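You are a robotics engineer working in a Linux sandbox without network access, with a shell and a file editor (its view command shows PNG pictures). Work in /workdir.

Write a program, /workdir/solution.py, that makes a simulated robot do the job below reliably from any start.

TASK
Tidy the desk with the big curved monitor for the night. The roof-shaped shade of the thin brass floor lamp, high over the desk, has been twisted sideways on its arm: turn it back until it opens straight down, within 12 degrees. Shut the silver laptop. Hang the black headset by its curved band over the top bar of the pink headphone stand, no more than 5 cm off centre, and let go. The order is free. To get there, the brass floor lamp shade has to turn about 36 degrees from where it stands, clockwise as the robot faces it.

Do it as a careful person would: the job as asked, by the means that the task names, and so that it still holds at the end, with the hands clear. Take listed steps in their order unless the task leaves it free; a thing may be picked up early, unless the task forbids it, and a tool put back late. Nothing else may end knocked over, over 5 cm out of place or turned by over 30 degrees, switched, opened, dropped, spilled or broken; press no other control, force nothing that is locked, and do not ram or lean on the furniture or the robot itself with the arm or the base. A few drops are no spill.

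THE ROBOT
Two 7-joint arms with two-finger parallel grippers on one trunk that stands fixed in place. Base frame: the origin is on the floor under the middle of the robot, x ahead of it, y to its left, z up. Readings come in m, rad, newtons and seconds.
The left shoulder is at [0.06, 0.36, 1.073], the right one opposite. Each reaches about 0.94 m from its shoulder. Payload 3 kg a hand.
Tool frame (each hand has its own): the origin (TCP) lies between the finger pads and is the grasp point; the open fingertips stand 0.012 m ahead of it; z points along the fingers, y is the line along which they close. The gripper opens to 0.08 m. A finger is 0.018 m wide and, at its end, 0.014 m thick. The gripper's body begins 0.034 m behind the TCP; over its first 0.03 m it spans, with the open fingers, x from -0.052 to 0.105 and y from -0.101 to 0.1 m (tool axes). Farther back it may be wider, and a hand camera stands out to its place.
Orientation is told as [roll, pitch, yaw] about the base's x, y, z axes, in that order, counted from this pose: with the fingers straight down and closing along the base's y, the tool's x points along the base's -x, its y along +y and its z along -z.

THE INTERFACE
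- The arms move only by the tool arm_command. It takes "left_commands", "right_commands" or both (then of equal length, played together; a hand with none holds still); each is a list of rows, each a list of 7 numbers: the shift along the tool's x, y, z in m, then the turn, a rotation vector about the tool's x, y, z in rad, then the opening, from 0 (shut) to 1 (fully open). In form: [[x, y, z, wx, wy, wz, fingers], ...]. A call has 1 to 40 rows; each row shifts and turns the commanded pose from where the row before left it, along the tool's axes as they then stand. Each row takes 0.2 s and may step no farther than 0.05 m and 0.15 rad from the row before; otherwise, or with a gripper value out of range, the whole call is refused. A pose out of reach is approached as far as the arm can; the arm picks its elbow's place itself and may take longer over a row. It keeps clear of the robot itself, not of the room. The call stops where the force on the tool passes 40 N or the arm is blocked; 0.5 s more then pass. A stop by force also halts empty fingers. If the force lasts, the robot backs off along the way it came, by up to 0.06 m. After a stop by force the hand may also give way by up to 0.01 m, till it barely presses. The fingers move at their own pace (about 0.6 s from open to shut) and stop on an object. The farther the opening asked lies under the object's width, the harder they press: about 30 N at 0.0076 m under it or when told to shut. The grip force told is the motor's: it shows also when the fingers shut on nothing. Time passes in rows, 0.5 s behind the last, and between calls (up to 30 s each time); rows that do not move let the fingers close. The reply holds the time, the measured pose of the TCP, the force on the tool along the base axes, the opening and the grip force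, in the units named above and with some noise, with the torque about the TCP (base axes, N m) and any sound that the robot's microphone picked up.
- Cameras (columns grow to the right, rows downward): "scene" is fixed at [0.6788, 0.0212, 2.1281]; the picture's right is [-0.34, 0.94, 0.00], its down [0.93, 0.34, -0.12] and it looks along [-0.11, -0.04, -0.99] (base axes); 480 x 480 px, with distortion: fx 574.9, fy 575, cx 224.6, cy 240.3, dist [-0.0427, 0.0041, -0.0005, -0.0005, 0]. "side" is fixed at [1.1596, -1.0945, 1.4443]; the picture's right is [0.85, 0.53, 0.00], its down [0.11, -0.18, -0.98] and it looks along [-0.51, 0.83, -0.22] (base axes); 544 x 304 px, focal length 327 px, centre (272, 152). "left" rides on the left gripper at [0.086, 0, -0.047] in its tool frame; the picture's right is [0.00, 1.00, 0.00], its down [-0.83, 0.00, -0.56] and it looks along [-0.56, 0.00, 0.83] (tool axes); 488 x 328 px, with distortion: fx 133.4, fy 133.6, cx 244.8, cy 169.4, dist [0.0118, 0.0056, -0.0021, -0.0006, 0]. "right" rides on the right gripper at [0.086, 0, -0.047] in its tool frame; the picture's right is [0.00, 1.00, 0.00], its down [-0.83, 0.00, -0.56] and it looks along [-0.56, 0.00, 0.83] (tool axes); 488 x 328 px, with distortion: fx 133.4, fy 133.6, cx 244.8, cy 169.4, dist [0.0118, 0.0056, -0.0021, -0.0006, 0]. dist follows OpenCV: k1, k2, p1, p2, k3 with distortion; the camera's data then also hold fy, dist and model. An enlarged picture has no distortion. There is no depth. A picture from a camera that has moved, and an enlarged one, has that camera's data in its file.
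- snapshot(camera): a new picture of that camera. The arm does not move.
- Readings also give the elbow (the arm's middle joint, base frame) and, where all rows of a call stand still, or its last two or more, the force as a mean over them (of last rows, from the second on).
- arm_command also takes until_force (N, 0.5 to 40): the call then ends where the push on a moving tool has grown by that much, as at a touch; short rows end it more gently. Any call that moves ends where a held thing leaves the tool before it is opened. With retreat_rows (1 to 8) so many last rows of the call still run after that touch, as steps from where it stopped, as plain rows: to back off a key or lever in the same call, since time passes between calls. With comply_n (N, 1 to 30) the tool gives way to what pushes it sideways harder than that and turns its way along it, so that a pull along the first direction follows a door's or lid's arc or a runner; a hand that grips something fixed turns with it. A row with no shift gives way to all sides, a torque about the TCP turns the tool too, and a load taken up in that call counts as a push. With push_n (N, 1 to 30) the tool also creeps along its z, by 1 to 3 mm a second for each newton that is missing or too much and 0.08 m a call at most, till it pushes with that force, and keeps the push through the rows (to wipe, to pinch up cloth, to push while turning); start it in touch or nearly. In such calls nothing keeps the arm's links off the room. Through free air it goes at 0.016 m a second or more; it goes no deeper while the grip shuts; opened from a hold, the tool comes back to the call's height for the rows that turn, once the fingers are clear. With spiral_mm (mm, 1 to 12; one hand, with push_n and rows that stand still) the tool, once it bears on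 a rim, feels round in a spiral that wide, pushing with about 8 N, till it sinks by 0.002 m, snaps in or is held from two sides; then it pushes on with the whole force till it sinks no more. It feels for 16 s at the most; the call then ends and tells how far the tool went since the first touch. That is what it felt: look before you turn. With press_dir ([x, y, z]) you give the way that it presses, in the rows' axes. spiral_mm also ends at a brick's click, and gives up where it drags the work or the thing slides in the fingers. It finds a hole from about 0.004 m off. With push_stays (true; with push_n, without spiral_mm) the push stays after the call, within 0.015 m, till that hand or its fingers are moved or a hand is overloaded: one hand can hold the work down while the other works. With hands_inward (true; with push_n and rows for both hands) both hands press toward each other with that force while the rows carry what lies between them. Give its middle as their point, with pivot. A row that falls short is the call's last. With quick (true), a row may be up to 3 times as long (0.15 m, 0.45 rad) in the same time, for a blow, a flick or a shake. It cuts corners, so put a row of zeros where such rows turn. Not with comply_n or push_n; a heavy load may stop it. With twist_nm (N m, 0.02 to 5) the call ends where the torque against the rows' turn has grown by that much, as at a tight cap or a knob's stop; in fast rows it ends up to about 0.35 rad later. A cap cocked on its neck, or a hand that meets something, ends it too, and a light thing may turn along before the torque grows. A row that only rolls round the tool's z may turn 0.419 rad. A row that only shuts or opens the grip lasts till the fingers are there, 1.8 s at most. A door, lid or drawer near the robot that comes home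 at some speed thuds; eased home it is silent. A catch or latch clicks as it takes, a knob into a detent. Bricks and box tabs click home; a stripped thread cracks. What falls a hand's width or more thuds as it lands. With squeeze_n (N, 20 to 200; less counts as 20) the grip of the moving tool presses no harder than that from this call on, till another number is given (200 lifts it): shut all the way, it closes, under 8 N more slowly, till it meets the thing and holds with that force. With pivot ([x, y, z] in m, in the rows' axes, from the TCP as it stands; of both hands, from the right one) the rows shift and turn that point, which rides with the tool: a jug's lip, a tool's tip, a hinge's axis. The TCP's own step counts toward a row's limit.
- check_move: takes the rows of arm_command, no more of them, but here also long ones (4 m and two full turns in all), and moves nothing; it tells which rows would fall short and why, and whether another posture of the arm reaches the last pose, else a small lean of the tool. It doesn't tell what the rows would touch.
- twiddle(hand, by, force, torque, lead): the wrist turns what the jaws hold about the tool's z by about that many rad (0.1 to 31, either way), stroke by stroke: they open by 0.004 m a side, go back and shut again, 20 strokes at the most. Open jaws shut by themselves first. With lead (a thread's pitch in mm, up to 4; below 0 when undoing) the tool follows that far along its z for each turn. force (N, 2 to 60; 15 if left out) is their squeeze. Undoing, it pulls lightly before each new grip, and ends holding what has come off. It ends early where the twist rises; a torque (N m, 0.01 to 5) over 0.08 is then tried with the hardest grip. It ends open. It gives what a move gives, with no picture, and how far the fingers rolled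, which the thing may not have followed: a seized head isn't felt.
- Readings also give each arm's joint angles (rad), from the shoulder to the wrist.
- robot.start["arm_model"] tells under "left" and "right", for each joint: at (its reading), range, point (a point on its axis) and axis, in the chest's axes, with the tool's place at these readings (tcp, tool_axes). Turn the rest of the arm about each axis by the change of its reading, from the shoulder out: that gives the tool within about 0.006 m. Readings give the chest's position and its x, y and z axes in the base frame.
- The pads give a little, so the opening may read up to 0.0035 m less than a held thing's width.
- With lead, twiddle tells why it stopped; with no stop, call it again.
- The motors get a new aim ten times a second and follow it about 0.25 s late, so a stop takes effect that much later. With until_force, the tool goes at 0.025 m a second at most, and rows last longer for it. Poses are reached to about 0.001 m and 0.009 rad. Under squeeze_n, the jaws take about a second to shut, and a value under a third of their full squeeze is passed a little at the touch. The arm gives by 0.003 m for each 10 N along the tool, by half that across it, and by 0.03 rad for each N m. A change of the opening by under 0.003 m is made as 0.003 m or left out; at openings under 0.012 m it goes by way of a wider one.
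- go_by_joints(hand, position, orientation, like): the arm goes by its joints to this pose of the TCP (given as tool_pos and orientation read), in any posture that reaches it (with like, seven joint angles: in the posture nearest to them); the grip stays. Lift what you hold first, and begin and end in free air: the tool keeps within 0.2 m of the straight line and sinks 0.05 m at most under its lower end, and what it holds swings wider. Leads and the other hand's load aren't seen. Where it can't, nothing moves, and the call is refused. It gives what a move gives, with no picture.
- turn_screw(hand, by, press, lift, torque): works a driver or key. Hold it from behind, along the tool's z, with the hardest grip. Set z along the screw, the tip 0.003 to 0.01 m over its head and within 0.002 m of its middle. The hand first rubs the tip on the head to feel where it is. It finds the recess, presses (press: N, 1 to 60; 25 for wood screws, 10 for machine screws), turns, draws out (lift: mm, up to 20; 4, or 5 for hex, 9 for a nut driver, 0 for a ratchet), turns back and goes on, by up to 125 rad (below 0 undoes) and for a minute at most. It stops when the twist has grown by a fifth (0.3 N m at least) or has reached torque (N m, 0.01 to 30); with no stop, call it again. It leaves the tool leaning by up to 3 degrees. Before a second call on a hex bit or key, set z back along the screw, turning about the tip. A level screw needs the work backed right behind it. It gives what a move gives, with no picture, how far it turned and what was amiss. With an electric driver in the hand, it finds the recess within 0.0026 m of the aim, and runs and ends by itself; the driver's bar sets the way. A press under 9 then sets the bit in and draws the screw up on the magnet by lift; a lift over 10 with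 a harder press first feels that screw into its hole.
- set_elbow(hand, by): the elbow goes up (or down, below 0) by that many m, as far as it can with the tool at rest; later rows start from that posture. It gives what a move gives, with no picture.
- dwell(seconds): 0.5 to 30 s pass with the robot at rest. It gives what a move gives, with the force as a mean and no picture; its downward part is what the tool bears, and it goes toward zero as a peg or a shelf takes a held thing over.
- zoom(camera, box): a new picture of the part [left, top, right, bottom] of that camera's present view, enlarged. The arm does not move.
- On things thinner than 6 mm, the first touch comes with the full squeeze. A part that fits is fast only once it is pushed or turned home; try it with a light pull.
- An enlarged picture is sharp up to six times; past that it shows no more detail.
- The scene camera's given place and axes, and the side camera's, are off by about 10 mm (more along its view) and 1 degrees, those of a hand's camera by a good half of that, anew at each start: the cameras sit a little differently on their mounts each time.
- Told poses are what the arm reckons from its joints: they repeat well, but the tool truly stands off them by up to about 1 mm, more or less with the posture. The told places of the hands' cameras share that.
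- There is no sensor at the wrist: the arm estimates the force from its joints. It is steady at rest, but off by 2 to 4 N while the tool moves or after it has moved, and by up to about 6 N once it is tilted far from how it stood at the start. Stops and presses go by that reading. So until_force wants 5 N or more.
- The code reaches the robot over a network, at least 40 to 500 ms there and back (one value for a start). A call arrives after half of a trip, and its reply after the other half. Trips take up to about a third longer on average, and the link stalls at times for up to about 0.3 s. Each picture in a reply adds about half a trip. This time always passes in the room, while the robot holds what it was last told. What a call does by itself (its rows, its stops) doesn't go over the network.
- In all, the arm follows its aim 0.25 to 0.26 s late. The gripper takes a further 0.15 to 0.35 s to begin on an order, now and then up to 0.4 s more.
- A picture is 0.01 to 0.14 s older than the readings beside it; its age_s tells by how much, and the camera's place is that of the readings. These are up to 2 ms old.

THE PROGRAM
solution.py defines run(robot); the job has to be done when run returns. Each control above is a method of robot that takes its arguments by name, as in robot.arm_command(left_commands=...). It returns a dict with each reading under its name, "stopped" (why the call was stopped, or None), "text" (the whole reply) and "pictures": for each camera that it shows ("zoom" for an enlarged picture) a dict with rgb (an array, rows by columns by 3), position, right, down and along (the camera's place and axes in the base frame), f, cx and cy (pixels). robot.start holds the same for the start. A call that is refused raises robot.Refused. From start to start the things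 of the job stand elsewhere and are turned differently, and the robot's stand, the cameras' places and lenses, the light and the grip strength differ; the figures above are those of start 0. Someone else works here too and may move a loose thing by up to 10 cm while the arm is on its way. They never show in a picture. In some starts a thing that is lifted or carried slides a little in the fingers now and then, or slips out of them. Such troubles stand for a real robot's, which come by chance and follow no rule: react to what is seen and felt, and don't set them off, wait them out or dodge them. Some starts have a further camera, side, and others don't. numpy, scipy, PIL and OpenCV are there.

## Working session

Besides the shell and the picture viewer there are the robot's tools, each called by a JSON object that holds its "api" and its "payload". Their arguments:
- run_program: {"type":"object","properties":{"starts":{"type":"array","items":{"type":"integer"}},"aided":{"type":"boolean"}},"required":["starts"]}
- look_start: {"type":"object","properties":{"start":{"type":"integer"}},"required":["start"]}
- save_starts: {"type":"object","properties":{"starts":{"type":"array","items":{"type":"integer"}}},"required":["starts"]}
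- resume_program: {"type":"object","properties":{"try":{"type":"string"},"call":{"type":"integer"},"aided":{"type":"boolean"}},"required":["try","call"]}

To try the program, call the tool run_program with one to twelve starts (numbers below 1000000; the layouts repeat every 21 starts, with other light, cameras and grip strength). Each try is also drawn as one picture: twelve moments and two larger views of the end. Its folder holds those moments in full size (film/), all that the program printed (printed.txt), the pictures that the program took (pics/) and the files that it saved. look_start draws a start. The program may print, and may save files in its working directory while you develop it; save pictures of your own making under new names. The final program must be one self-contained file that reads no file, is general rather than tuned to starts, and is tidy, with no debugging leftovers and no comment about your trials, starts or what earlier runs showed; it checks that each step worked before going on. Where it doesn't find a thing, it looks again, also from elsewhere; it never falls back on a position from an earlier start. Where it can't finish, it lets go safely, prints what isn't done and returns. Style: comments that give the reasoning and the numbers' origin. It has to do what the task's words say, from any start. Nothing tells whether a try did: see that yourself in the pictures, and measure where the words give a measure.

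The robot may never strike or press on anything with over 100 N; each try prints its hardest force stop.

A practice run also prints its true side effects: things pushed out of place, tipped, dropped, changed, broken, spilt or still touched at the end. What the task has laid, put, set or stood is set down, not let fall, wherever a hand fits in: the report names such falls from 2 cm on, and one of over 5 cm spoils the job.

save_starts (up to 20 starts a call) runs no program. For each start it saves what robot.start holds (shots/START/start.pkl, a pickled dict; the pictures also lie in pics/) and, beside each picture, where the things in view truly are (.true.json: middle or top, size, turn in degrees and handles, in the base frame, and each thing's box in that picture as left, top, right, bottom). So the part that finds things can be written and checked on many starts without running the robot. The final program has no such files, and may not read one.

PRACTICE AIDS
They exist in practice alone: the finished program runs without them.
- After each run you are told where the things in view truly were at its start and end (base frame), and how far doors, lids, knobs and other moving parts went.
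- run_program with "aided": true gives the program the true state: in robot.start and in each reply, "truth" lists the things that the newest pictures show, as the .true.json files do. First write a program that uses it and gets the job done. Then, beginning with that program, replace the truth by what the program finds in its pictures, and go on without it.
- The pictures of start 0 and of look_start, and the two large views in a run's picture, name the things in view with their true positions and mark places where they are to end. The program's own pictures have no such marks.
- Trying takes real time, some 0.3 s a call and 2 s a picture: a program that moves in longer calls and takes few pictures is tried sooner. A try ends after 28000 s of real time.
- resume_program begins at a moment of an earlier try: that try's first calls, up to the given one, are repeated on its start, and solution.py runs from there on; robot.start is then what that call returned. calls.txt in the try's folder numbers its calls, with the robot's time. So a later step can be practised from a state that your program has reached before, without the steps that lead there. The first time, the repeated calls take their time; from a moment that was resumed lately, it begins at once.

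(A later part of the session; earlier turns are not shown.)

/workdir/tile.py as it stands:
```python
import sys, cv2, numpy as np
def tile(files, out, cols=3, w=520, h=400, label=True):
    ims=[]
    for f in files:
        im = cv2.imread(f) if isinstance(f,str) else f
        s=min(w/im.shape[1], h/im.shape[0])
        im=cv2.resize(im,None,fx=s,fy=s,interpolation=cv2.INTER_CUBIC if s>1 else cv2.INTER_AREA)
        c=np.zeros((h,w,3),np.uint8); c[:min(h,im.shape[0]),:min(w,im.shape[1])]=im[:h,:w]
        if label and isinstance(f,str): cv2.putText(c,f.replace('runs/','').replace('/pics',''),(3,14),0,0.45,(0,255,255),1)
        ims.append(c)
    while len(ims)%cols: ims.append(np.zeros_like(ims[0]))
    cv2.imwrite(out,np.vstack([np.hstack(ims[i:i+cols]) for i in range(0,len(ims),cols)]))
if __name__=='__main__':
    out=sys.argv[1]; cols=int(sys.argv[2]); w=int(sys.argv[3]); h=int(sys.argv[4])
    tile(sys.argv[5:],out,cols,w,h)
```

View /workdir/view/b.png

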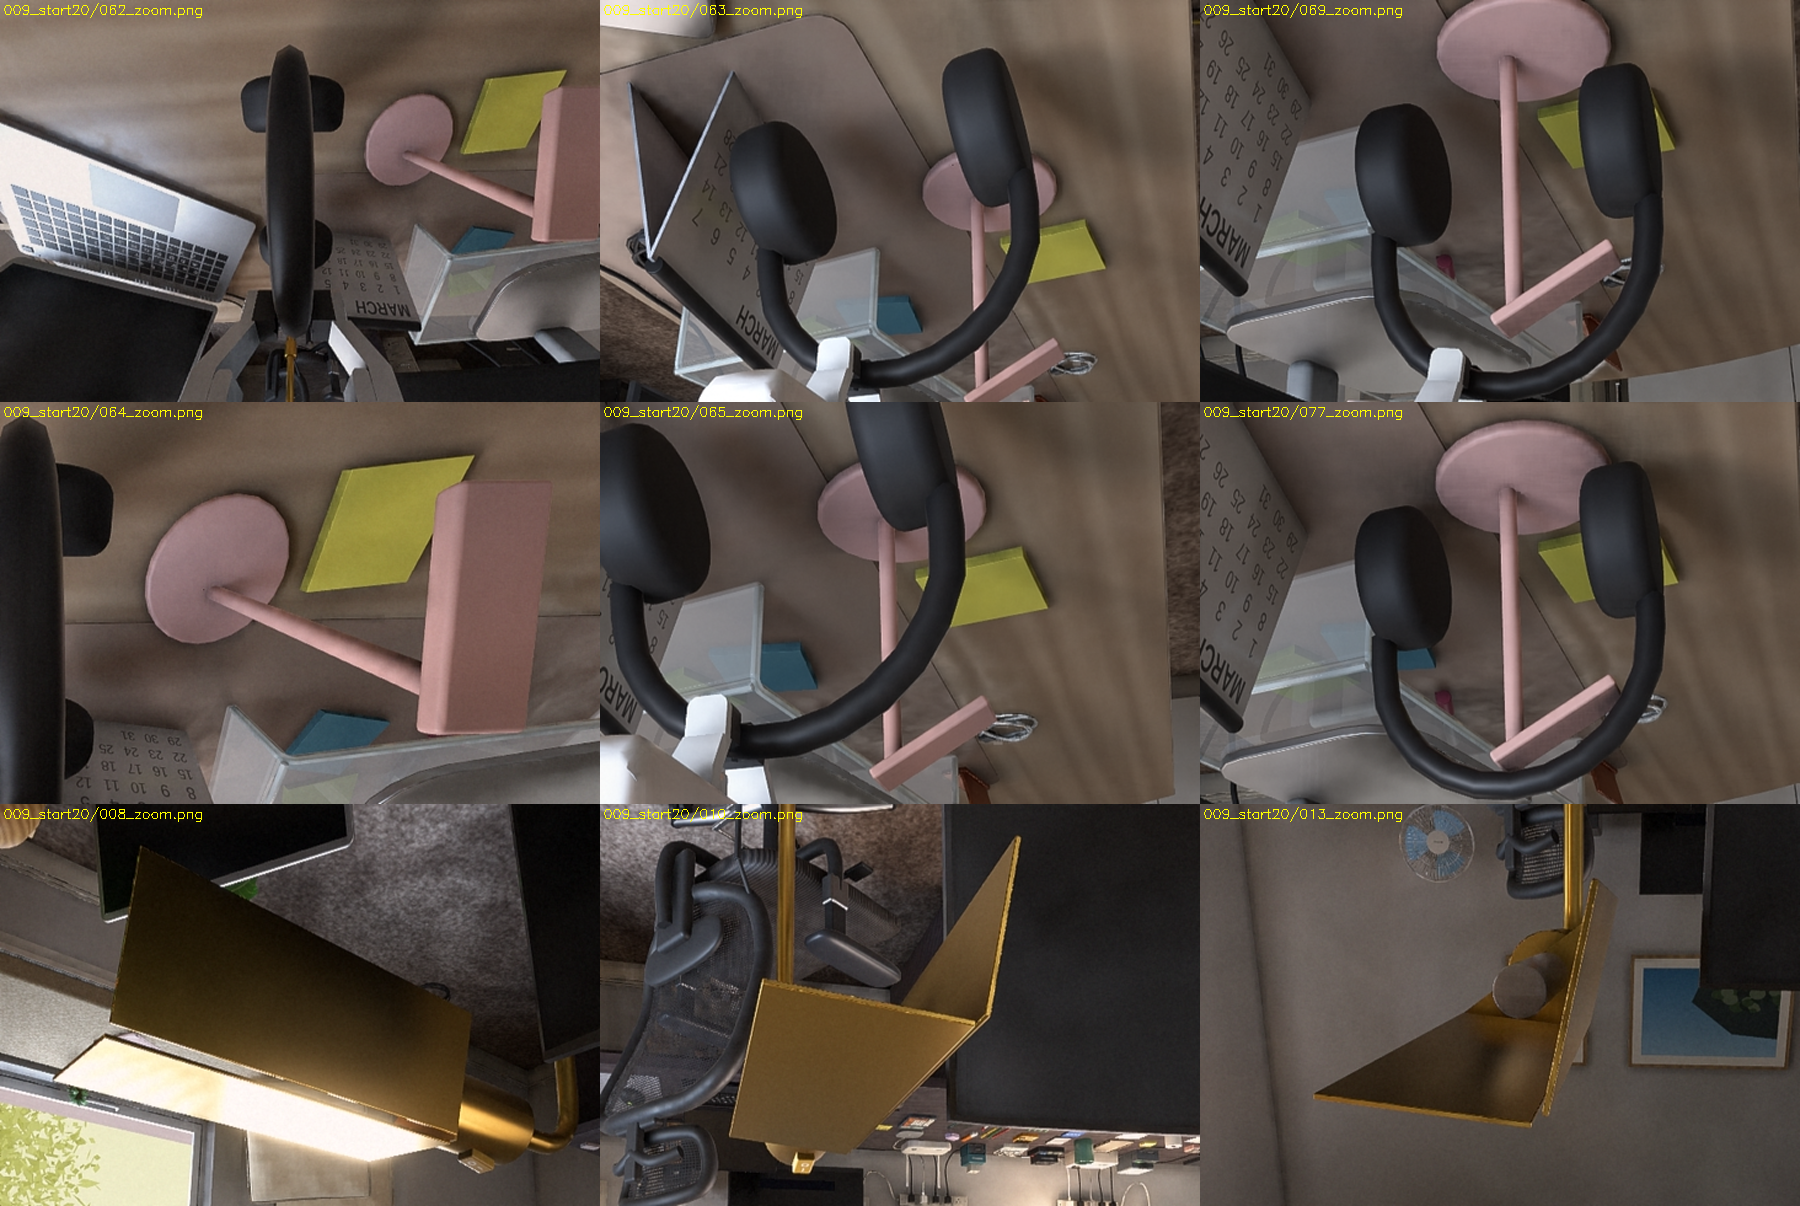

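```bash
cd /workdir && wc -l src/* && cat mk.sh && cat src/p1_vision.py
```

```text
   64 src/dev_tail.py
  374 src/p1_vision.py
   85 src/p2_arm.py
  230 src/p3_job.py
  753 total
#!/bin/bash
# mk.sh [final | extra.py]
cd /workdir
if [ "$1" = final ]; then cat src/p1_vision.py src/p2_arm.py src/p3_job.py > solution.py
else cat src/p1_vision.py src/p2_arm.py src/p3_job.py $1 src/dev_tail.py > solution.py; fi
python3 -m py_compile solution.py && echo built
"""Tidy the desk: level the lamp's shade, hang the headset, shut the laptop.

Things are found by matching the outline of a simple model to the pictures of
the two hand cameras. The same fits also measure how each camera really sits on
its mount, which brings the told error of about 6 mm down to about 1 mm.

Lengths are in metres, angles in radians unless a name or comment says degrees.
The models' dimensions were measured on the things themselves.
"""
import itertools
from collections import namedtuple

import cv2
import numpy as np
from scipy.ndimage import map_coordinates
from scipy.spatial.transform import Rotation

rad = np.radians
UP = np.array([0.0, 0.0, 1.0])
DESK = 0.72     # height of the desk's top; a first guess that the fits refine


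class Trouble(Exception):
    """A step went wrong; the text says how."""


# ------------------------------------------------------------------ geometry

# A pose is an array of these seven numbers; LID only counts for the laptop.
X, Y, Z, ROLL, PITCH, YAW, LID = range(7)


def pose_of(x=0.0, y=0.0, z=0.0, roll=0.0, pitch=0.0, yaw=0.0, lid=0.0):
    return np.array([x, y, z, roll, pitch, yaw, lid], float)


def turn(roll=0.0, pitch=0.0, yaw=0.0):
    return Rotation.from_euler('xyz', [roll, pitch, yaw]).as_matrix()


def frame(place, axes):
    """The 4 x 4 matrix of a frame with that origin and those axes (columns)."""
    matrix = np.eye(4)
    matrix[:3, :3], matrix[:3, 3] = axes, place
    return matrix


def shift(x=0.0, y=0.0, z=0.0):
    return frame([x, y, z], np.eye(3))


def spin(roll=0.0, pitch=0.0, yaw=0.0):
    return frame([0, 0, 0], turn(roll, pitch, yaw))


def frame_of(pose):
    return frame(pose[:3], turn(*pose[ROLL:LID]))


def pose_from(matrix):
    angles = Rotation.from_matrix(matrix[:3, :3]).as_euler('xyz')
    return pose_of(*matrix[:3, 3], *angles)


def seen_from(first, second):
    """The second frame in the first frame's own coordinates."""
    return np.linalg.inv(first) @ second


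def apart(first, second):
    """Distance and angle between two frames."""
    step = seen_from(first, second)
    return np.linalg.norm(step[:3, 3]), Rotation.from_matrix(step[:3, :3]).magnitude()


def wrap(angle, low, period=2 * np.pi):
    return (angle - low) % period + low


FINGERS_DOWN = spin(pitch=np.pi)    # the tool's axes at orientation [0, 0, 0]


# -------------------------------------------------------------------- models
# A model is a list of convex parts, each given by its corner points.

def box(xs, ys, zs):
    return np.array(list(itertools.product(xs, ys, zs)), float)


def lathe(profile, sides=24):
    """A body of revolution about z from its (radius, z) pairs."""
    angles = np.arange(sides) * 2 * np.pi / sides
    return np.array([[r * np.cos(a), r * np.sin(a), z] for r, z in profile for a in angles])


def rounded_box(half, radius):
    ways = np.array([w for w in itertools.product((0, 1), repeat=3) if any(w)], float)
    ways /= np.linalg.norm(ways, axis=1, keepdims=True)
    corner = np.array(half) - radius + radius * ways
    return np.vstack([sign * corner for sign in box(*[(-1, 1)] * 3)])


RIDGE = np.array([0.0025, 0.036])       # (y, z) of the upper edge of the shade's left plate
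EAVES = np.array([0.0543, -0.0105])     # and of its lower edge


def shade_parts():
    """Origin: the turning axis at the open front end; x runs to the lamp's arm."""
    length, socket_radius, socket_length = 0.191, 0.0234, 0.076
    plates = [np.array([[x, side * (y + out), z + out]
                        for x in (0, length) for y, z in (RIDGE, EAVES) for out in (-0.0007, 0.0007)])
              for side in (-1, 1)]
    gable = np.array([[length, side * y, z] for y, z in (RIDGE, EAVES) for side in (-1, 1)])
    socket = lathe([(socket_radius, length), (socket_radius, length + socket_length)])[:, [2, 0, 1]]
    return plates + [gable, socket]


def stand_parts():
    """Origin: under the middle of the foot; the top bar rises along x by 28 degrees."""
    foot = lathe([(0.050, 0), (0.052, 0.002), (0.052, 0.007), (0.050, 0.009)])
    post = lathe([(0.005, 0.009), (0.005, 0.168)], 12) + [0.011, 0, 0]
    bar = rounded_box([0.0376, 0.014, 0.0036], 0.002) @ turn(pitch=rad(-28)).T + [-0.0137, 0, 0.1614]
    return [foot, post, bar]


CUP_RADIUS = 0.042
BAND_RADIUS = 0.0077                    # the band is a round tube
BAND_CENTRE, BAND_WIDE, BAND_HIGH = 0.0535, 0.077, 0.0813   # its middle line is half an ellipse


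def band_height(x):
    return BAND_CENTRE + BAND_HIGH * np.sqrt(1 - (x / BAND_WIDE) ** 2)


def headset_parts():
    """Origin: midway between the cups; x runs through both, z to the top of the band."""
    half_thick, edge = 0.017, 0.010
    profile = [(CUP_RADIUS - edge + edge * np.cos(a), side * (half_thick - edge + edge * np.sin(a)))
               for side in (-1, 1) for a in np.linspace(0, np.pi / 2, 4)]
    cups = [lathe(profile)[:, [2, 0, 1]] + [side * 0.065, 0, 0] for side in (-1, 1)]
    circle = lathe([(BAND_RADIUS, 0)], 12)
    rings = []
    for a in np.linspace(0, np.pi, 13):
        middle = np.array([BAND_WIDE * np.cos(a), 0, BAND_CENTRE + BAND_HIGH * np.sin(a)])
        outward = np.array([BAND_HIGH * np.cos(a), 0, BAND_WIDE * np.sin(a)])
        rings.append(middle + circle[:, :1] * [0, 1, 0] + circle[:, 1:2] * outward / np.linalg.norm(outward))
    rings = [rings[0] - 0.017 * UP] + rings + [rings[-1] - 0.017 * UP]   # the ends enter the cups
    return cups + [np.vstack(pair) for pair in zip(rings, rings[1:])]


def open_laptop_parts(lid):
    """Origin: the middle of the hinge; x points to the rear. The screen and the field of keys."""
    screen = box((-0.214, -0.015), (-0.1546, 0.1546), (0.001,)) @ turn(pitch=lid).T
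    keys = box((-0.144, -0.0336), (-0.1404, 0.1404), (-0.0027,))
    return [screen, keys]


# The colour tests work on the logarithms of red, green and blue, so that the
# strength of the light drops out of their differences.

def pinkness(r, g, b):
    return 3 * (r - g - 0.8 * np.abs(g - b))    # wood is reddish too, but lacks blue


def brassiness(r, g, b):
    return np.clip(np.minimum(g - b, 3 * (r - g) + 0.2), 0, 0.7)    # yellow, but not leaf green


def darkness(r, g, b):
    return -np.clip((r + g + b) / 3, 3.2, 5.2)  # all below level 25 is black, above 180 light


def rigid(parts):
    return lambda lid: parts


# parts(lid) gives the model. An edge counts where colour() drops by contrast.
# spread is the prior doubt about each number of the pose; zero holds it fixed.
Thing = namedtuple('Thing', 'name parts colour contrast spread')

SHADE = Thing('lamp shade', rigid(shade_parts()), brassiness, 0.12,
              pose_of(0.03, 0.03, 0.03, 0.5, 0.003, 0.1))
STAND = Thing('headphone stand', rigid(stand_parts()), pinkness, 0.08,
              pose_of(0.03, 0.03, 0.003, 0.005, 0.02, 0.3))
HEADSET = Thing('headset', rigid(headset_parts()), darkness, 0.15,
                pose_of(0.03, 0.03, 0.003, 0.1, 0.005, 0.3))
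LAPTOP = Thing('laptop', open_laptop_parts, darkness, 0.15,
               pose_of(0.03, 0.03, 0.003, 0, 0, 0.2, 0.3))


def corners(thing, pose):
    """All corner points of the model at that pose, in the base frame."""
    return np.vstack(thing.parts(pose[LID])) @ turn(*pose[ROLL:LID]).T + pose[:3]


def middle_of(thing, pose):
    points = corners(thing, pose)
    return (points.min(0) + points.max(0)) / 2


# -------------------------------------------------------------------- vision

HANDS = ('left', 'right')
Fit = namedtuple('Fit', 'pose support')     # support: share of the outline found, per view


def camera_frame(picture):
    """The told frame of a camera: x to the right, y down, z along its view."""
    axes = np.array([picture['right'], picture['down'], picture['along']], float).T
    return frame(picture['position'], Rotation.from_matrix(axes).as_matrix())


class View:
    """An enlarged, and thus undistorted, picture from one hand's camera."""

    def __init__(self, picture, hand):
        self.camera = camera_frame(picture)
        self.focal = picture['f']
        # The told centre counts from the picture's corner, arrays from the first pixel's middle.
        self.centre = np.array([picture['cx'], picture['cy']]) - 0.5
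        self.size = np.array(picture['rgb'].shape[1::-1])
        self.slot = slice(6 * HANDS.index(hand), 6 * HANDS.index(hand) + 6)
        self.rgb = cv2.GaussianBlur(picture['rgb'].astype(np.float32), (0, 0), 0.7)

    def colour(self, thing):
        return thing.colour(*np.log(self.rgb + 8).transpose(2, 0, 1))   # the 8 tames grain in the dark

    def project(self, points, mounts):
        """Pixels of points, allowing for the camera's shift and turn on its mount."""
        error = mounts[self.slot]
        local = (points - self.camera[:3, 3]) @ self.camera[:3, :3] - error[:3]
        local = local @ cv2.Rodrigues(error[3:])[0]
        return self.focal * local[..., :2] / np.maximum(local[..., 2:], 0.01) + self.centre

    def pixels_per_metre(self, point):
        return self.focal / max((point - self.camera[:3, 3]) @ self.camera[:3, 2], 0.05)

    def holds(self, pixels):
        return ((pixels > 2) & (pixels < self.size - 3)).all(-1)


class Outline:
    """Samples along a model's silhouette in one view, each tied to an edge of the model."""

    def __init__(self, thing, pose, view, mounts, spacing=4.0):
        pixels = view.project(corners(thing, pose), mounts)
        bounds = np.cumsum([0] + [len(part) for part in thing.parts(pose[LID])])
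        covered = np.zeros(view.size[::-1], np.uint8)
        samples = []
        for low, high in zip(bounds, bounds[1:]):
            hull = low + cv2.convexHull(pixels[low:high].astype(np.float32), returnPoints=False).ravel()
            cv2.fillConvexPoly(covered, np.round(8 * pixels[hull]).astype(np.int32), 1, shift=3)
            following = np.roll(hull, -1)
            sides = pixels[following] - pixels[hull]
            lengths = np.linalg.norm(sides, axis=1) + 1e-9
            run = np.r_[0, np.cumsum(lengths)]
            along = np.arange(spacing / 2, min(run[-1], 5000), spacing)
            side = np.searchsorted(run, along) - 1
            samples.append((hull[side], following[side], ((along - run[side]) / lengths[side])[:, None],
                            sides[side][:, ::-1] * [1, -1] / lengths[side, None]))
        self.first, self.second, self.share, self.normals = map(np.concatenate, zip(*samples))
        # Samples that lie on another part are not on the silhouette.
        spots = self.between(pixels)
        outside = np.round(spots + 2.5 * self.normals).astype(int).clip(0, view.size - 1)
        self.keep(view.holds(spots) & (covered[outside[:, 1], outside[:, 0]] == 0))
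        self.pixels = self.between(pixels)

    def between(self, values):
        return values[self.first] * (1 - self.share) + values[self.second] * self.share

    def keep(self, chosen):
        self.first, self.second = self.first[chosen], self.second[chosen]
        self.share, self.normals = self.share[chosen], self.normals[chosen]


def nearest_edges(colour, outline, reach):
    """Offset (pixels, outward) and strength of the best drop of colour across each sample."""
    # Wide windows at long reach overlook thin lines, such as those between the keys.
    window = int(max(3, reach * 0.8))
    count = int(2 * reach) + 1
    offsets = np.arange(-count - window, count + window + 1) / 2
    spots = outline.pixels[:, None] + offsets[:, None] * outline.normals[:, None]
    values = map_coordinates(colour, [spots[..., 1], spots[..., 0]], order=1, mode='nearest')
    sums = np.c_[np.zeros(len(values)), np.cumsum(values, 1)]
    at = np.arange(window, len(offsets) - window)
    drop = (sums[:, at] - sums[:, at - window] - sums[:, at + window + 1] + sums[:, at + 1]) / window
    offsets = offsets[at]
    best = 1 + (drop * (1 - 0.4 * (offsets / reach) ** 2))[:, 1:-1].argmax(1)   # near edges first
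    before, peak, after = (drop[np.arange(len(best)), best + k] for k in (-1, 0, 1))
    fraction = np.clip((after - before) / np.maximum(4 * peak - 2 * before - 2 * after, 1e-6), -1, 1)
    return offsets[best] + fraction / 2, peak


class Eyes:
    """Finds and measures things in views, and learns the cameras' mounts on the way."""

    def __init__(self):
        self.mounts = np.zeros(12)      # per hand: shift and turn of the camera, in its own axes
        self.doubt = np.diag(([0.006] * 3 + [0.01] * 3) * 2) ** 2   # their told size

    def fit(self, thing, guess, views, reach=0.02, spread=None, learn=False):
        """Pull the model from the guess onto the edges that lie within reach of its outline."""
        spread = thing.spread if spread is None else spread
        colours = [view.colour(thing) for view in views]
        prior = np.r_[guess, self.mounts]
        stiffness = np.zeros((19, 19))
        stiffness[:7, :7] = np.diag(1 / np.maximum(spread, 1e-6) ** 2)
        stiffness[7:, 7:] = np.linalg.inv(self.doubt)
        state = prior.copy()
        reaches = [reach * 0.7 ** k for k in range(12) if reach * 0.7 ** k > 0.002] + [0.002] * 2
        for reach in reaches:
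            matches = [self.match(thing, state, view, colour, reach) for view, colour in zip(views, colours)]
            for _ in range(2):
                normal, pull = stiffness.copy(), stiffness @ (prior - state)
                for misses, weigh, _ in matches:
                    miss = misses(state)
                    slopes = np.array([(misses(state + 1e-5 * axis) - miss) / 1e-5 for axis in np.eye(19)])
                    normal += slopes * weigh(miss) @ slopes.T
                    pull -= slopes * weigh(miss) @ miss
                state += np.linalg.solve(normal, pull)
        support = np.array([self.match(thing, state, view, colour, 0.004)[2]
                            for view, colour in zip(views, colours)])
        if learn and support.min() > 0.5:
            # Errors of the models don't average out, hence the floor under the doubt.
            self.mounts = state[7:]
            self.doubt = np.linalg.inv(normal)[7:, 7:] + np.diag(([0.0004] * 3 + [0.001] * 3) * 2) ** 2
        return Fit(state[:7], support)

    @staticmethod
    def match(thing, state, view, colour, reach):
        """Pair the outline with edges: their misses for any state, their weights, and the support."""
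        scale = view.pixels_per_metre(middle_of(thing, state[:7]))
        reach = max(2.0, reach * scale)
        outline = Outline(thing, state[:7], view, state[7:])
        offsets, strengths = nearest_edges(colour, outline, reach)
        found = strengths > thing.contrast
        support = np.sum(found & (np.abs(offsets) < max(1.2, 0.0018 * scale))) / max(len(found), 30)
        edges = (outline.pixels + offsets[:, None] * outline.normals)[found]
        outline.keep(found)

        def misses(state):
            pixels = outline.between(view.project(corners(thing, state[:7]), state[7:]))
            return ((pixels - edges) * outline.normals).sum(1)

        def weigh(miss):
            # Cauchy weights ignore stray edges. Neighbours err alike, so that a
            # whole view counts as no more than 40 independent samples.
            noise = max(0.7, reach / 4)
            return min(1, 40 / max(len(miss), 1)) / (noise ** 2 + miss ** 2)

        return misses, weigh, support

    def search(self, thing, views, guesses, offsets):
        """Try each guess at each offset, and fit those whose outlines follow the colour best."""
        slopes = []
        for view in views:
            # Blurred by 5 mm, an edge is still felt from the nearest node of the grid.
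            blur = max(1.0, 0.005 * view.pixels_per_metre(np.mean(guesses, 0)[:3]))
            smooth = cv2.GaussianBlur(view.colour(thing), (0, 0), blur)
            slopes.append(np.dstack(np.gradient(smooth)[::-1]) * blur / thing.contrast)
        ranked = []
        for guess in guesses:
            points, scores = corners(thing, guess), np.zeros(len(offsets))
            for view, slope in zip(views, slopes):
                outline = Outline(thing, guess, view, self.mounts)
                outline.keep(slice(None, None, 1 + len(outline.share) // 60))
                pixels = view.project(outline.between(points) + offsets[:, None], self.mounts)
                cells = np.round(pixels).astype(int).clip(0, view.size - 1)
                drops = -(slope[cells[..., 1], cells[..., 0]] * outline.normals).sum(-1)
                scores += (np.tanh(drops) * view.holds(pixels)).sum(1) / max(len(outline.share), 30)
            ranked.append((scores.max(), guess + pose_of(*offsets[scores.argmax()])))
        ranked.sort(key=lambda entry: -entry[0])
        fits = [self.fit(thing, pose, views, reach=0.012) for _, pose in ranked[:4]]
        return max(fits, key=lambda fit: fit.support.mean())
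```

```bash
cd /workdir && cat src/p2_arm.py src/p3_job.py
```

```text
# ---------------------------------------------------------------------- arms

def tool_frame(x, y, z, pitch=0.0, yaw=0.0):
    """A tool pose, its angles counted from fingers straight down."""
    return shift(x, y, z) @ spin(pitch=pitch, yaw=yaw) @ FINGERS_DOWN


class Arm:
    """One arm with its gripper and camera, moved by frames of the tool."""

    def __init__(self, robot, hand):
        self.robot, self.hand = robot, hand
        self.reply = robot.start
        self.opening = min(1.0, self.gap / 0.08)
        self.lens = robot.start['pictures'][hand]
        self.camera = seen_from(self.tool, camera_frame(self.lens))

    @property
    def tool(self):
        return (frame(self.reply[self.hand + '_tool_pos'], turn(*self.reply[self.hand + '_orientation']))
                @ FINGERS_DOWN)

    @property
    def gap(self):
        return self.reply[self.hand + '_finger_gap']

    def rows(self, goals, step):
        """Rows that lead straight from goal to goal, within 0.14 rad and one step each."""
        rows, here = [], self.tool
        for goal in goals:
            way = seen_from(here, goal)
            rotation = Rotation.from_matrix(way[:3, :3]).as_rotvec()
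            length, angle = apart(here, goal)
            count = int(np.ceil(max(length / step, angle / min(0.14, 4 * step), 1)))
            for k in range(count):
                move = Rotation.from_rotvec(-k * rotation / count).apply(way[:3, 3] / count)
                rows.append([*move.tolist(), *(rotation / count).tolist(), self.opening])
            here = goal
        return rows

    def send(self, rows, **options):
        """Play rows, 40 a call; tells why they were stopped, if they were."""
        for first in range(0, len(rows), 40):
            self.reply = self.robot.arm_command(**{self.hand + '_commands': rows[first:first + 40]}, **options)
            if self.reply['stopped']:
                return self.reply['stopped']
        return None

    def go(self, *goals, step=0.04, within=0.01, **options):
        """Pass through the goals; a stop on the way, or an end out of reach, is trouble."""
        stopped = self.send(self.rows(goals, step), **options)
        if stopped:
            raise Trouble(f'the {self.hand} hand was stopped: {stopped}')
        distance, angle = apart(self.tool, goals[-1])
        if distance > within or angle > 6 * within:
            raise Trouble(f'the {self.hand} hand fell {distance:.3f} m and {angle:.2f} rad short')

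    def stay(self, rows, **options):
        return self.send([[0, 0, 0, 0, 0, 0, self.opening]] * rows, **options)

    def grip(self, opening):
        self.opening = opening
        self.stay(1)

    def viewpoint(self, target, yaw, tilt, distance):
        """The tool pose whose camera sees target from that distance, heading and tilt off vertical."""
        # The camera looks 34 degrees past the fingers. Aimed 10 degrees beyond
        # the target, it keeps the target clear of the fingers in the picture.
        axes = tool_frame(0, 0, 0, rad(24) - tilt, yaw)[:3, :3]
        sight = turn(pitch=-tilt, yaw=yaw) @ -UP
        return frame(target - distance * sight - axes @ self.camera[:3, 3], axes)

    def look(self, points, margin=0.0):
        """A view of the points, with a margin round them, from where the hand is."""
        points = (points[:, None] + margin * np.vstack([np.eye(3), -np.eye(3)])).reshape(-1, 3)
        camera = self.tool @ self.camera
        local = (points - camera[:3, 3]) @ camera[:3, :3]
        pixels = self.lens['f'] * local[:, :2] / np.maximum(local[:, 2:], 0.01)
        pixels = (pixels + [self.lens['cx'], self.lens['cy']]).clip(0, self.lens['rgb'].shape[1::-1])
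        if np.ptp(pixels, axis=0).min() < 8:
            raise Trouble(f'the {self.hand} camera has no view of the place')
        corners_box = [int(edge) for edge in (*pixels.min(0), *pixels.max(0))]
        return View(self.robot.zoom(camera=self.hand, box=corners_box)['pictures']['zoom'], self.hand)


# ------------------------------------------------------------------- the job

def grid(*axes):
    return np.array(list(itertools.product(*axes)), float)


def steps(low, high, step):
    return np.arange(low, high + step / 2, step)


# Where the hands wait: over the desk's front edge, above everything on it and
# well short of the lamp. The first pair also serves for the first look.
LOOKOUTS = [((0.30, 0.22, 1.35), (0.30, -0.42, 1.35)),
            ((0.32, 0.02, 1.20), (0.34, -0.30, 1.20)),
            ((0.34, 0.42, 1.20), (0.30, -0.10, 1.30))]
DESK_SPACE = box((0.20, 0.95), (-0.55, 0.55), (DESK, DESK + 0.2))
LAMP_SPACE = box((0.45, 0.95), (-0.35, 0.35), (1.15, 1.45))
FOUND = 0.5     # least support for a thing to count as seen; chance fits stay well below


class Job:
    def __init__(self, robot):
        self.robot = robot
        self.left, self.right = Arm(robot, 'left'), Arm(robot, 'right')
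        self.eyes = Eyes()

    def rest(self, arm):
        arm.go(tool_frame(*LOOKOUTS[0][HANDS.index(arm.hand)]), within=np.inf)

    # ---- finding things

    def locate(self, thing, guesses, space, arm, sights):
        """Search for a thing with both cameras, then measure it from close by with one."""
        high = space is LAMP_SPACE
        # Tiles of 0.2 m are small enough for one outline to serve all over them.
        tiles = grid(*[steps(low + 0.08, top, 0.2) for low, top in zip(space.min(0), space.max(0))])
        offsets = grid(*[steps(-0.1, 0.1, 0.016)] * 3) if high else grid(*[steps(-0.1, 0.1, 0.008)] * 2, [0])
        guesses = [guess + pose_of(*tile[:3 if high else 2]) for guess in guesses for tile in tiles]
        for left, right in LOOKOUTS:
            for hand, place in ((self.right, right), (self.left, left)):
                hand.go(tool_frame(*place, pitch=rad(-45 if high else 0)), within=np.inf)
            views = [hand.look(space) for hand in (self.left, self.right)]
            rough = self.eyes.search(thing, views, guesses, offsets)
            self.rest(self.right if arm is self.left else self.left)
            if rough.support.mean() > 0.6 * FOUND:
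                close = self.measure(thing, rough.pose, arm, sights)
                if close.support.mean() > FOUND:
                    return close.pose
        raise Trouble(f'the {thing.name} was not found')

    def measure(self, thing, pose, arm, sights):
        """Fit a thing in views from several sides; sights are (heading, tilt, distance)."""
        views = []
        for yaw, tilt, distance in sights:
            arm.go(arm.viewpoint(middle_of(thing, pose), rad(yaw), rad(tilt), distance), within=np.inf)
            views.append(arm.look(corners(thing, pose), margin=0.025))
        return self.eyes.fit(thing, pose, views, learn=True)

    def confirm(self, thing, pose, arms, spread=None, reach=0.012):
        """Look again from where the hands are, since things can be moved or slide meanwhile."""
        views = [arm.look(corners(thing, pose), margin=0.02) for arm in arms]
        if spread is None:
            # The height is known by now, and settles the distance even in one view.
            spread = thing.spread * [1, 1, 0.2, 1, 1, 1, 1]
        fit = self.eyes.fit(thing, pose, views, reach, spread)
        if fit.support.mean() < FOUND:
            raise Trouble(f'the {thing.name} is no longer where it was')
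        return fit.pose

    # ---- the lamp

    def level_shade(self):
        arm = self.left
        sights = [(-50, 65, 0.36), (12, 70, 0.36), (-8, 95, 0.34)]
        shade = self.locate(SHADE, [pose_of(roll=rad(roll)) for roll in (-36, 0, 36)], LAMP_SPACE, arm, sights)
        if abs(shade[ROLL]) > rad(5):
            self.turn_shade(shade)
            shade[ROLL] = 0
            shade = self.measure(SHADE, shade, arm, sights[:0:-1]).pose
        self.rest(arm)
        if abs(shade[ROLL]) > rad(5):
            raise Trouble(f'the shade is {np.degrees(shade[ROLL]):.0f} degrees off')

    def turn_shade(self, shade):
        """Pinch the front end of the left plate, far from bulb and switch, and roll about the axis."""
        arm = self.left
        slope = (RIDGE - EAVES) / np.linalg.norm(RIDGE - EAVES)
        pinch = EAVES + 0.022 * slope

        def hold(roll, depth):
            pose = shade.copy()
            pose[ROLL] = roll
            return (frame_of(pose) @ shift(depth, *pinch) @ spin(roll=np.arctan2(-slope[0], slope[1]))
                    @ tool_frame(0, 0, 0, pitch=rad(-90)))

        arm.opening = 0.5
        arm.go(hold(shade[ROLL], -0.09))
        try:
            arm.go(hold(shade[ROLL], 0.012), step=0.015, until_force=12)
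            arm.grip(0)
            if not 0.0005 < arm.gap < 0.005:
                raise Trouble('the fingers missed the shade')
            arm.go(*[hold(roll, 0.012) for roll in np.linspace(shade[ROLL], 0, 13)[1:]])
        finally:
            arm.grip(0.3)
            arm.go(arm.tool @ shift(z=-0.11), step=0.02, within=np.inf)
            arm.opening = 1.0

    # ---- the headset

    def locate_stand(self):
        return self.locate(STAND, [pose_of(z=DESK + 0.001, yaw=rad(yaw)) for yaw in range(-180, 180, 45)],
                           DESK_SPACE, self.left, [(35, 35, 0.36), (0, 24, 0.36), (-70, 35, 0.34)])

    def locate_headset(self):
        guesses = [pose_of(z=DESK + CUP_RADIUS, yaw=rad(yaw)) for yaw in range(-135, 45, 12)]
        return self.locate(HEADSET, guesses, DESK_SPACE, self.left, [(0, 14, 0.38), (-70, 22, 0.38)])

    def hang_headset(self):
        stand = self.locate_stand()
        headset = self.locate_headset()
        held = self.pick_headset(headset)
        self.carry_headset(held, stand)

    def pick_headset(self, headset):
        arm = self.left
        headset[YAW] = wrap(headset[YAW], rad(-135), np.pi)
        arm.opening = 0.6
        for height in (0.09, 0.0):
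            for _ in range(3):
                grasp = frame_of(headset) @ GRASP
                arm.go(shift(z=height) @ grasp, step=0.02 if height == 0 else 0.04)
                headset = self.confirm(HEADSET, headset, [arm])
                if apart(frame_of(headset) @ GRASP, grasp)[0] < 0.003:
                    break
        arm.grip(0)
        held = seen_from(arm.tool, frame_of(headset))
        arm.go(shift(z=0.032) @ arm.tool, step=0.01)
        return self.in_hand(held, [arm])

    def in_hand(self, held, arms):
        if not 0.012 < self.left.gap < 0.019:
            raise Trouble('the band is not in the fingers')
        pose = self.confirm(HEADSET, pose_from(self.left.tool @ held), arms, pose_of(0.01, 0.01, 0.01, 0.1, 0.1, 0.1))
        return seen_from(self.left.tool, frame_of(pose))

    def carry_headset(self, held, stand):
        arm, watcher = self.left, self.right

        def tool_for(x, y, z):
            return frame_of(pose_of(*stand[:3], yaw=stand[YAW])) @ shift(x, y, z) @ np.linalg.inv(held)

        x, y, _ = turn(yaw=stand[YAW]).T @ ((arm.tool @ held)[:3, 3] - stand[:3])
        side = np.copysign(0.14, y)
        if abs(y) < abs(side):
            arm.go(shift(*turn(yaw=stand[YAW]) @ [0, side - y, 0]) @ arm.tool, step=0.02)
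        arm.go(tool_for(HANG[0], side, HANG[2] + 0.017), step=0.02)
        watcher.go(watcher.viewpoint(stand[:3] + [0, -0.07, 0.11], rad(72), rad(60), 0.48), within=np.inf)
        held = self.in_hand(held, [arm, watcher])
        stand = self.confirm(STAND, stand, [arm, watcher])
        arm.go(tool_for(HANG[0], side, HANG[2] + 0.017), tool_for(HANG[0], 0, HANG[2] + 0.017), step=0.02)
        held = self.in_hand(held, [arm, watcher])
        arm.go(tool_for(HANG[0], 0, HANG[2] + 0.008), step=0.005)
        arm.send(arm.rows([tool_for(HANG[0], 0, HANG[2] - 0.008)], 0.002), until_force=6)
        headset = pose_from(arm.tool @ held)
        arm.grip(0.3)
        arm.grip(0.8)
        arm.go(shift(z=0.09) @ arm.tool, step=0.02)
        headset = self.confirm(HEADSET, headset, [arm, watcher], pose_of(0.02, 0.02, 0.02, 0.2, 0.2, 0.2))
        self.rest(watcher)
        self.rest(arm)

    # ---- the laptop

    def shut_laptop(self):
        arm = self.right
        guesses = [pose_of(z=DESK + 0.016, yaw=rad(yaw), lid=rad(lid))
                   for yaw in range(-63, 64, 7) for lid in (90, 105, 120)]
        laptop = self.locate(LAPTOP, guesses, DESK_SPACE, arm, [(-60, 28, 0.48), (-20, 48, 0.48), (25, 32, 0.46)])
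        hinge = frame_of(laptop)

        def on_lid(lid, radius, lead):
            return (hinge @ spin(pitch=lid) @ shift(-radius, 0, 0.003) @ spin(pitch=-lead - np.pi / 2)
                    @ tool_frame(0, 0, 0, yaw=rad(90)))

        arm.opening = 0.5
        arm.go(shift(-0.06, 0, 0.06) @ on_lid(laptop[LID], 0.26, rad(14)), on_lid(laptop[LID], 0.26, rad(14)))
        arm.go(on_lid(laptop[LID], 0.212, rad(8)), step=0.015, until_force=12)
        arm.grip(0)
        arm.stay(3, push_n=20)
        half = rad(52)
        arm.send(arm.rows([on_lid(lid, 0.212, rad(8) * (lid - half) / half)
                           for lid in np.linspace(laptop[LID], half, 53)[1:]], 0.04), push_n=20)
        arm.grip(0.4)
        arm.go(on_lid(half, 0.255, 0))
        arm.opening = 0

        def behind_lid(lid, radius, gap=0.0):
            place = hinge @ spin(pitch=lid) @ [-radius, 0, 0.006 + gap, 1]
            return tool_frame(*place[:3] + hinge[:3, 0] * 0.012 * np.sin(lid) + 0.012 * UP, yaw=laptop[YAW] + np.pi / 2)

        arm.go(behind_lid(rad(60), 0.23, 0.02), behind_lid(half, 0.205, 0.015))
        arm.go(*[behind_lid(lid, 0.19 + 0.015 * lid / half) for lid in np.linspace(half, rad(4), 17)])
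        for _ in range(4):
            height = arm.tool[2, 3]
            arm.stay(6, push_n=27)
            if height - arm.tool[2, 3] < 0.0005:
                break
        arm.go(shift(z=0.12) @ arm.tool, within=np.inf)
        arm.opening = 1.0
        laptop[LID] = 0
        for yaw, tilt, distance in [(40, 30, 0.42), (-20, 35, 0.42)]:
            arm.go(arm.viewpoint(middle_of(LAPTOP, laptop), rad(yaw), rad(tilt), distance), within=np.inf)
            arm.look(corners(LAPTOP, laptop), margin=0.05)
        self.rest(arm)


GRASP = tool_frame(0.028, 0, band_height(0.028) + 0.0005)
HANG = np.array([0.0095, 0.0, 0.056])


def run(robot):
    job = Job(robot)
    for step in (job.level_shade, job.hang_headset, job.shut_laptop):
        try:
            step()
        except (Trouble, robot.Refused) as trouble:
            print('Not done:', trouble)
```

```bash
cd /workdir && cat src/dev_tail.py rep.py; ls; ls runs | head -60
```

```text
# ======================= DEV ONLY: logging against the truth =======================
import pickle, builtins, time as _time, traceback
np.set_printoptions(precision=4, suppress=True, linewidth=220)
_log = open('log.txt', 'w'); _T = {}; _dump = []; _R = {}
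def log(*a): builtins.print(*a, file=_log, flush=True)
def print(*a): log('PRINT', *a); builtins.print(*a)
def true_pose(name):
    if name == 'lamp shade' and 'brass floor lamp shade' in _T:
        t = _T['brass floor lamp shade']; return pose_of(*(np.array(t['pivot']) - [0.196, 0, 0]), rad(t['now']))
    if name == 'headphone stand' and name in _T:
        t = _T[name]; return pose_of(*t['centre'][:2], t['foot_top_z'][0] + 0.001, 0, rad(-1.2), rad(t['yaw'] + 90))
    if name == 'headset' and name in _T:
        t = _T[name]; return pose_of(*t['centre'][:2], t['centre'][2] - 0.051, rad(t['tilt']), 0, rad(t['yaw'] + 90))
    if 'laptop' in name and 'silver laptop lid' in _T:
        t = _T['silver laptop lid']; return pose_of(*t['pivot'], 0, 0, -np.arctan2(t['axis'][0], t['axis'][1]), rad(t['now']))
def err(name, pose):
    t = true_pose(name)
    if t is None: return pose.round(3).tolist()
    e = pose - t
    if name == 'headset':
        e[:3] = (frame_of(pose) @ [0, 0, 0.051, 1])[:3] - _T[name]['centre']; e[YAW] = wrap(e[YAW], -np.pi / 2, np.pi); e[ROLL] = pose[ROLL]
    return (e * [1000, 1000, 1000, 57.3, 57.3, 57.3, 57.3]).round(1).tolist(), ('tilt', _T[name]['tilt']) if name == 'headset' else ''
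class Spy:
    def __init__(s, robot): s._r = robot; s.start = robot.start; s.Refused = robot.Refused; s.n = 0; s.note(robot.start)
    def note(s, r):
        for t in r.get('truth', []):
            old = _T.get(t['name'])
            if old and np.linalg.norm(np.array(old['centre']) - t['centre']) > 0.0025 and t['name'] in ('headset','headphone stand','silver laptop','desk calendar'): log('    truth', t['name'], old['centre'], '->', t['centre'], t.get('yaw'), t.get('tilt'))
            _T[t['name']] = t
    def __getattr__(s, k):
        f = getattr(s._r, k)
        def call(**kw):
            r = f(**kw); s.n += 1; s.note(r)
            if k in ('arm_command', 'go_by_joints'):
                h = 'left' if 'left_commands' in kw or kw.get('hand') == 'left' else 'right'
                log('  #%d' % s.n, h[0].upper(), len(kw.get(h + '_commands', [])), {a: b for a, b in kw.items() if 'commands' not in a}, 't', r['time'], r[h + '_tool_pos'], np.degrees(r[h + '_orientation']).round().tolist(), 'F', r[h + '_contact_force'], 'gap', r[h + '_finger_gap'], 'q', np.round(r[h + '_joint angles'], 1).tolist(), 'E', np.round(r[h + '_elbow'], 2).tolist(), (r['stopped'] or '')[:90], [l[:150] for l in r['text'].split('\n') if 'sound' in l.lower() or 'heard' in l.lower() or 'short' in l.lower()] or '')
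            return r
        return call
_fit, _search, _go, _vinit, _run = Eyes.fit, Eyes.search, Arm.go, View.__init__, run
def vinit(self, picture, hand): _vinit(self, picture, hand); self.raw = (dict(picture), hand); self.n = _R['spy'].n
def fit(self, thing, guess, views, reach=0.02, spread=None, learn=False):
    m = (self.mounts.copy(), self.doubt.copy()); f = _fit(self, thing, guess, views, reach, spread, learn)
    if not _R.get('in'):
        log('FIT', thing.name, [v.n for v in views], f.support.round(2), 'err', *err(thing.name, f.pose), 'moved', ((f.pose - guess) * [1000, 1000, 1000, 57.3, 57.3, 57.3, 57.3]).round(1).tolist(), *(['mounts', (self.mounts * 1000).round(1).tolist()] if learn else []))
        _dump.append(dict(kind='fit', name=thing.name, guess=guess.copy(), views=[(v.n, v.raw[1]) for v in views], reach=reach, spread=spread, learn=learn, mounts=m, pose=f.pose.copy(), support=f.support, truth=true_pose(thing.name)))
    return f
def search(self, thing, views, guesses, offsets):
    _R['in'] = 1; t = _time.time(); m = (self.mounts.copy(), self.doubt.copy()); f = _search(self, thing, views, guesses, offsets); _R['in'] = 0
    log('SEARCH', thing.name, [v.n for v in views], f.support.round(2), 'err', *err(thing.name, f.pose), '%.1fs' % (_time.time() - t))
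    _dump.append(dict(kind='search', name=thing.name, guesses=guesses, offsets=offsets, views=[(v.n, v.raw[1]) for v in views], mounts=m, pose=f.pose.copy(), support=f.support, truth=true_pose(thing.name)))
    return f
def go(self, *goals, **kw):
    try: _go(self, *goals, **kw)
    finally:
        d, a = apart(self.tool, goals[-1])
        if d > 0.003 or a > 0.02: log('    SHORT %.4f %.3f' % (d, a))
Eyes.fit, Eyes.search, Arm.go, View.__init__ = fit, search, go, vinit
def run(robot):
    _R['spy'] = Spy(robot)
    try: _run(_R['spy'])
    except Exception: log(traceback.format_exc()); raise
    finally: pickle.dump(_dump, open('dump.pkl', 'wb'))
"""offline replay helpers"""
import sys,time,pickle,cv2,glob,re,numpy as np
exec(open('/workdir/src/p1_vision.py').read()+open('/workdir/src/p2_arm.py').read()+open('/workdir/src/p3_job.py').read())
from off import load
from tile import tile
np.set_printoptions(precision=4,suppress=True,linewidth=220)
THINGS={t.name:t for t in list(globals().values()) if isinstance(t,Thing)}
U=np.array([1000,1000,1000,57.3,57.3,57.3,57.3])
def entries(d):
    D=pickle.load(open(d+'/dump.pkl','rb'))
    files=sorted(glob.glob(d+'/pics/*_zoom.png'))
    ns=sorted({n for e in D for n,h in e['views']})
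    for e in D:
        e['files']=[files[e['idx'][k]] if 'idx' in e else files[ns.index(n)] for k,(n,h) in enumerate(e['views'])]
    return D
def views(e): return [View(load(f),h) for f,(n,h) in zip(e['files'],e['views'])]
def draw(thing,pose,vs,mounts,scale=1):
    ims=[]
    for v in vs:
        im=cv2.resize(v.rgb[:,:,::-1].clip(0,255).astype(np.uint8),None,fx=scale,fy=scale,interpolation=cv2.INTER_CUBIC)
        for u in Outline(thing,pose,v,mounts).pixels: cv2.circle(im,tuple(int(round(a)) for a in (u+.5)*scale-.5),0 if scale==1 else 1,(0,255,0),-1)
        ims.append(im)
    return ims
__pycache__
e1.py
e2.py
e3.py
e4.py
e5.py
evid.py
fitdev.py
lib_dev.py
m1.pkl
m1.py
m2.py
mk.sh
off.py
pics
rep.py
runs
shots
solution.py
src
start0
t1.py
tile.py
view
002_start0
003_start0
004_start0
005_start0
006_start0
006_start1
006_start2
006_start3
006_start4
006_start5
006_start6
006_start7
007_start10
007_start11
007_start12
007_start13
007_start2
007_start4
007_start8
007_start9
008_start3
009_start20
009_start21
009_start22
009_start23
009_start24
009_start25
009_start26
009_start27
009_start28
009_start29
009_start30
009_start31
```

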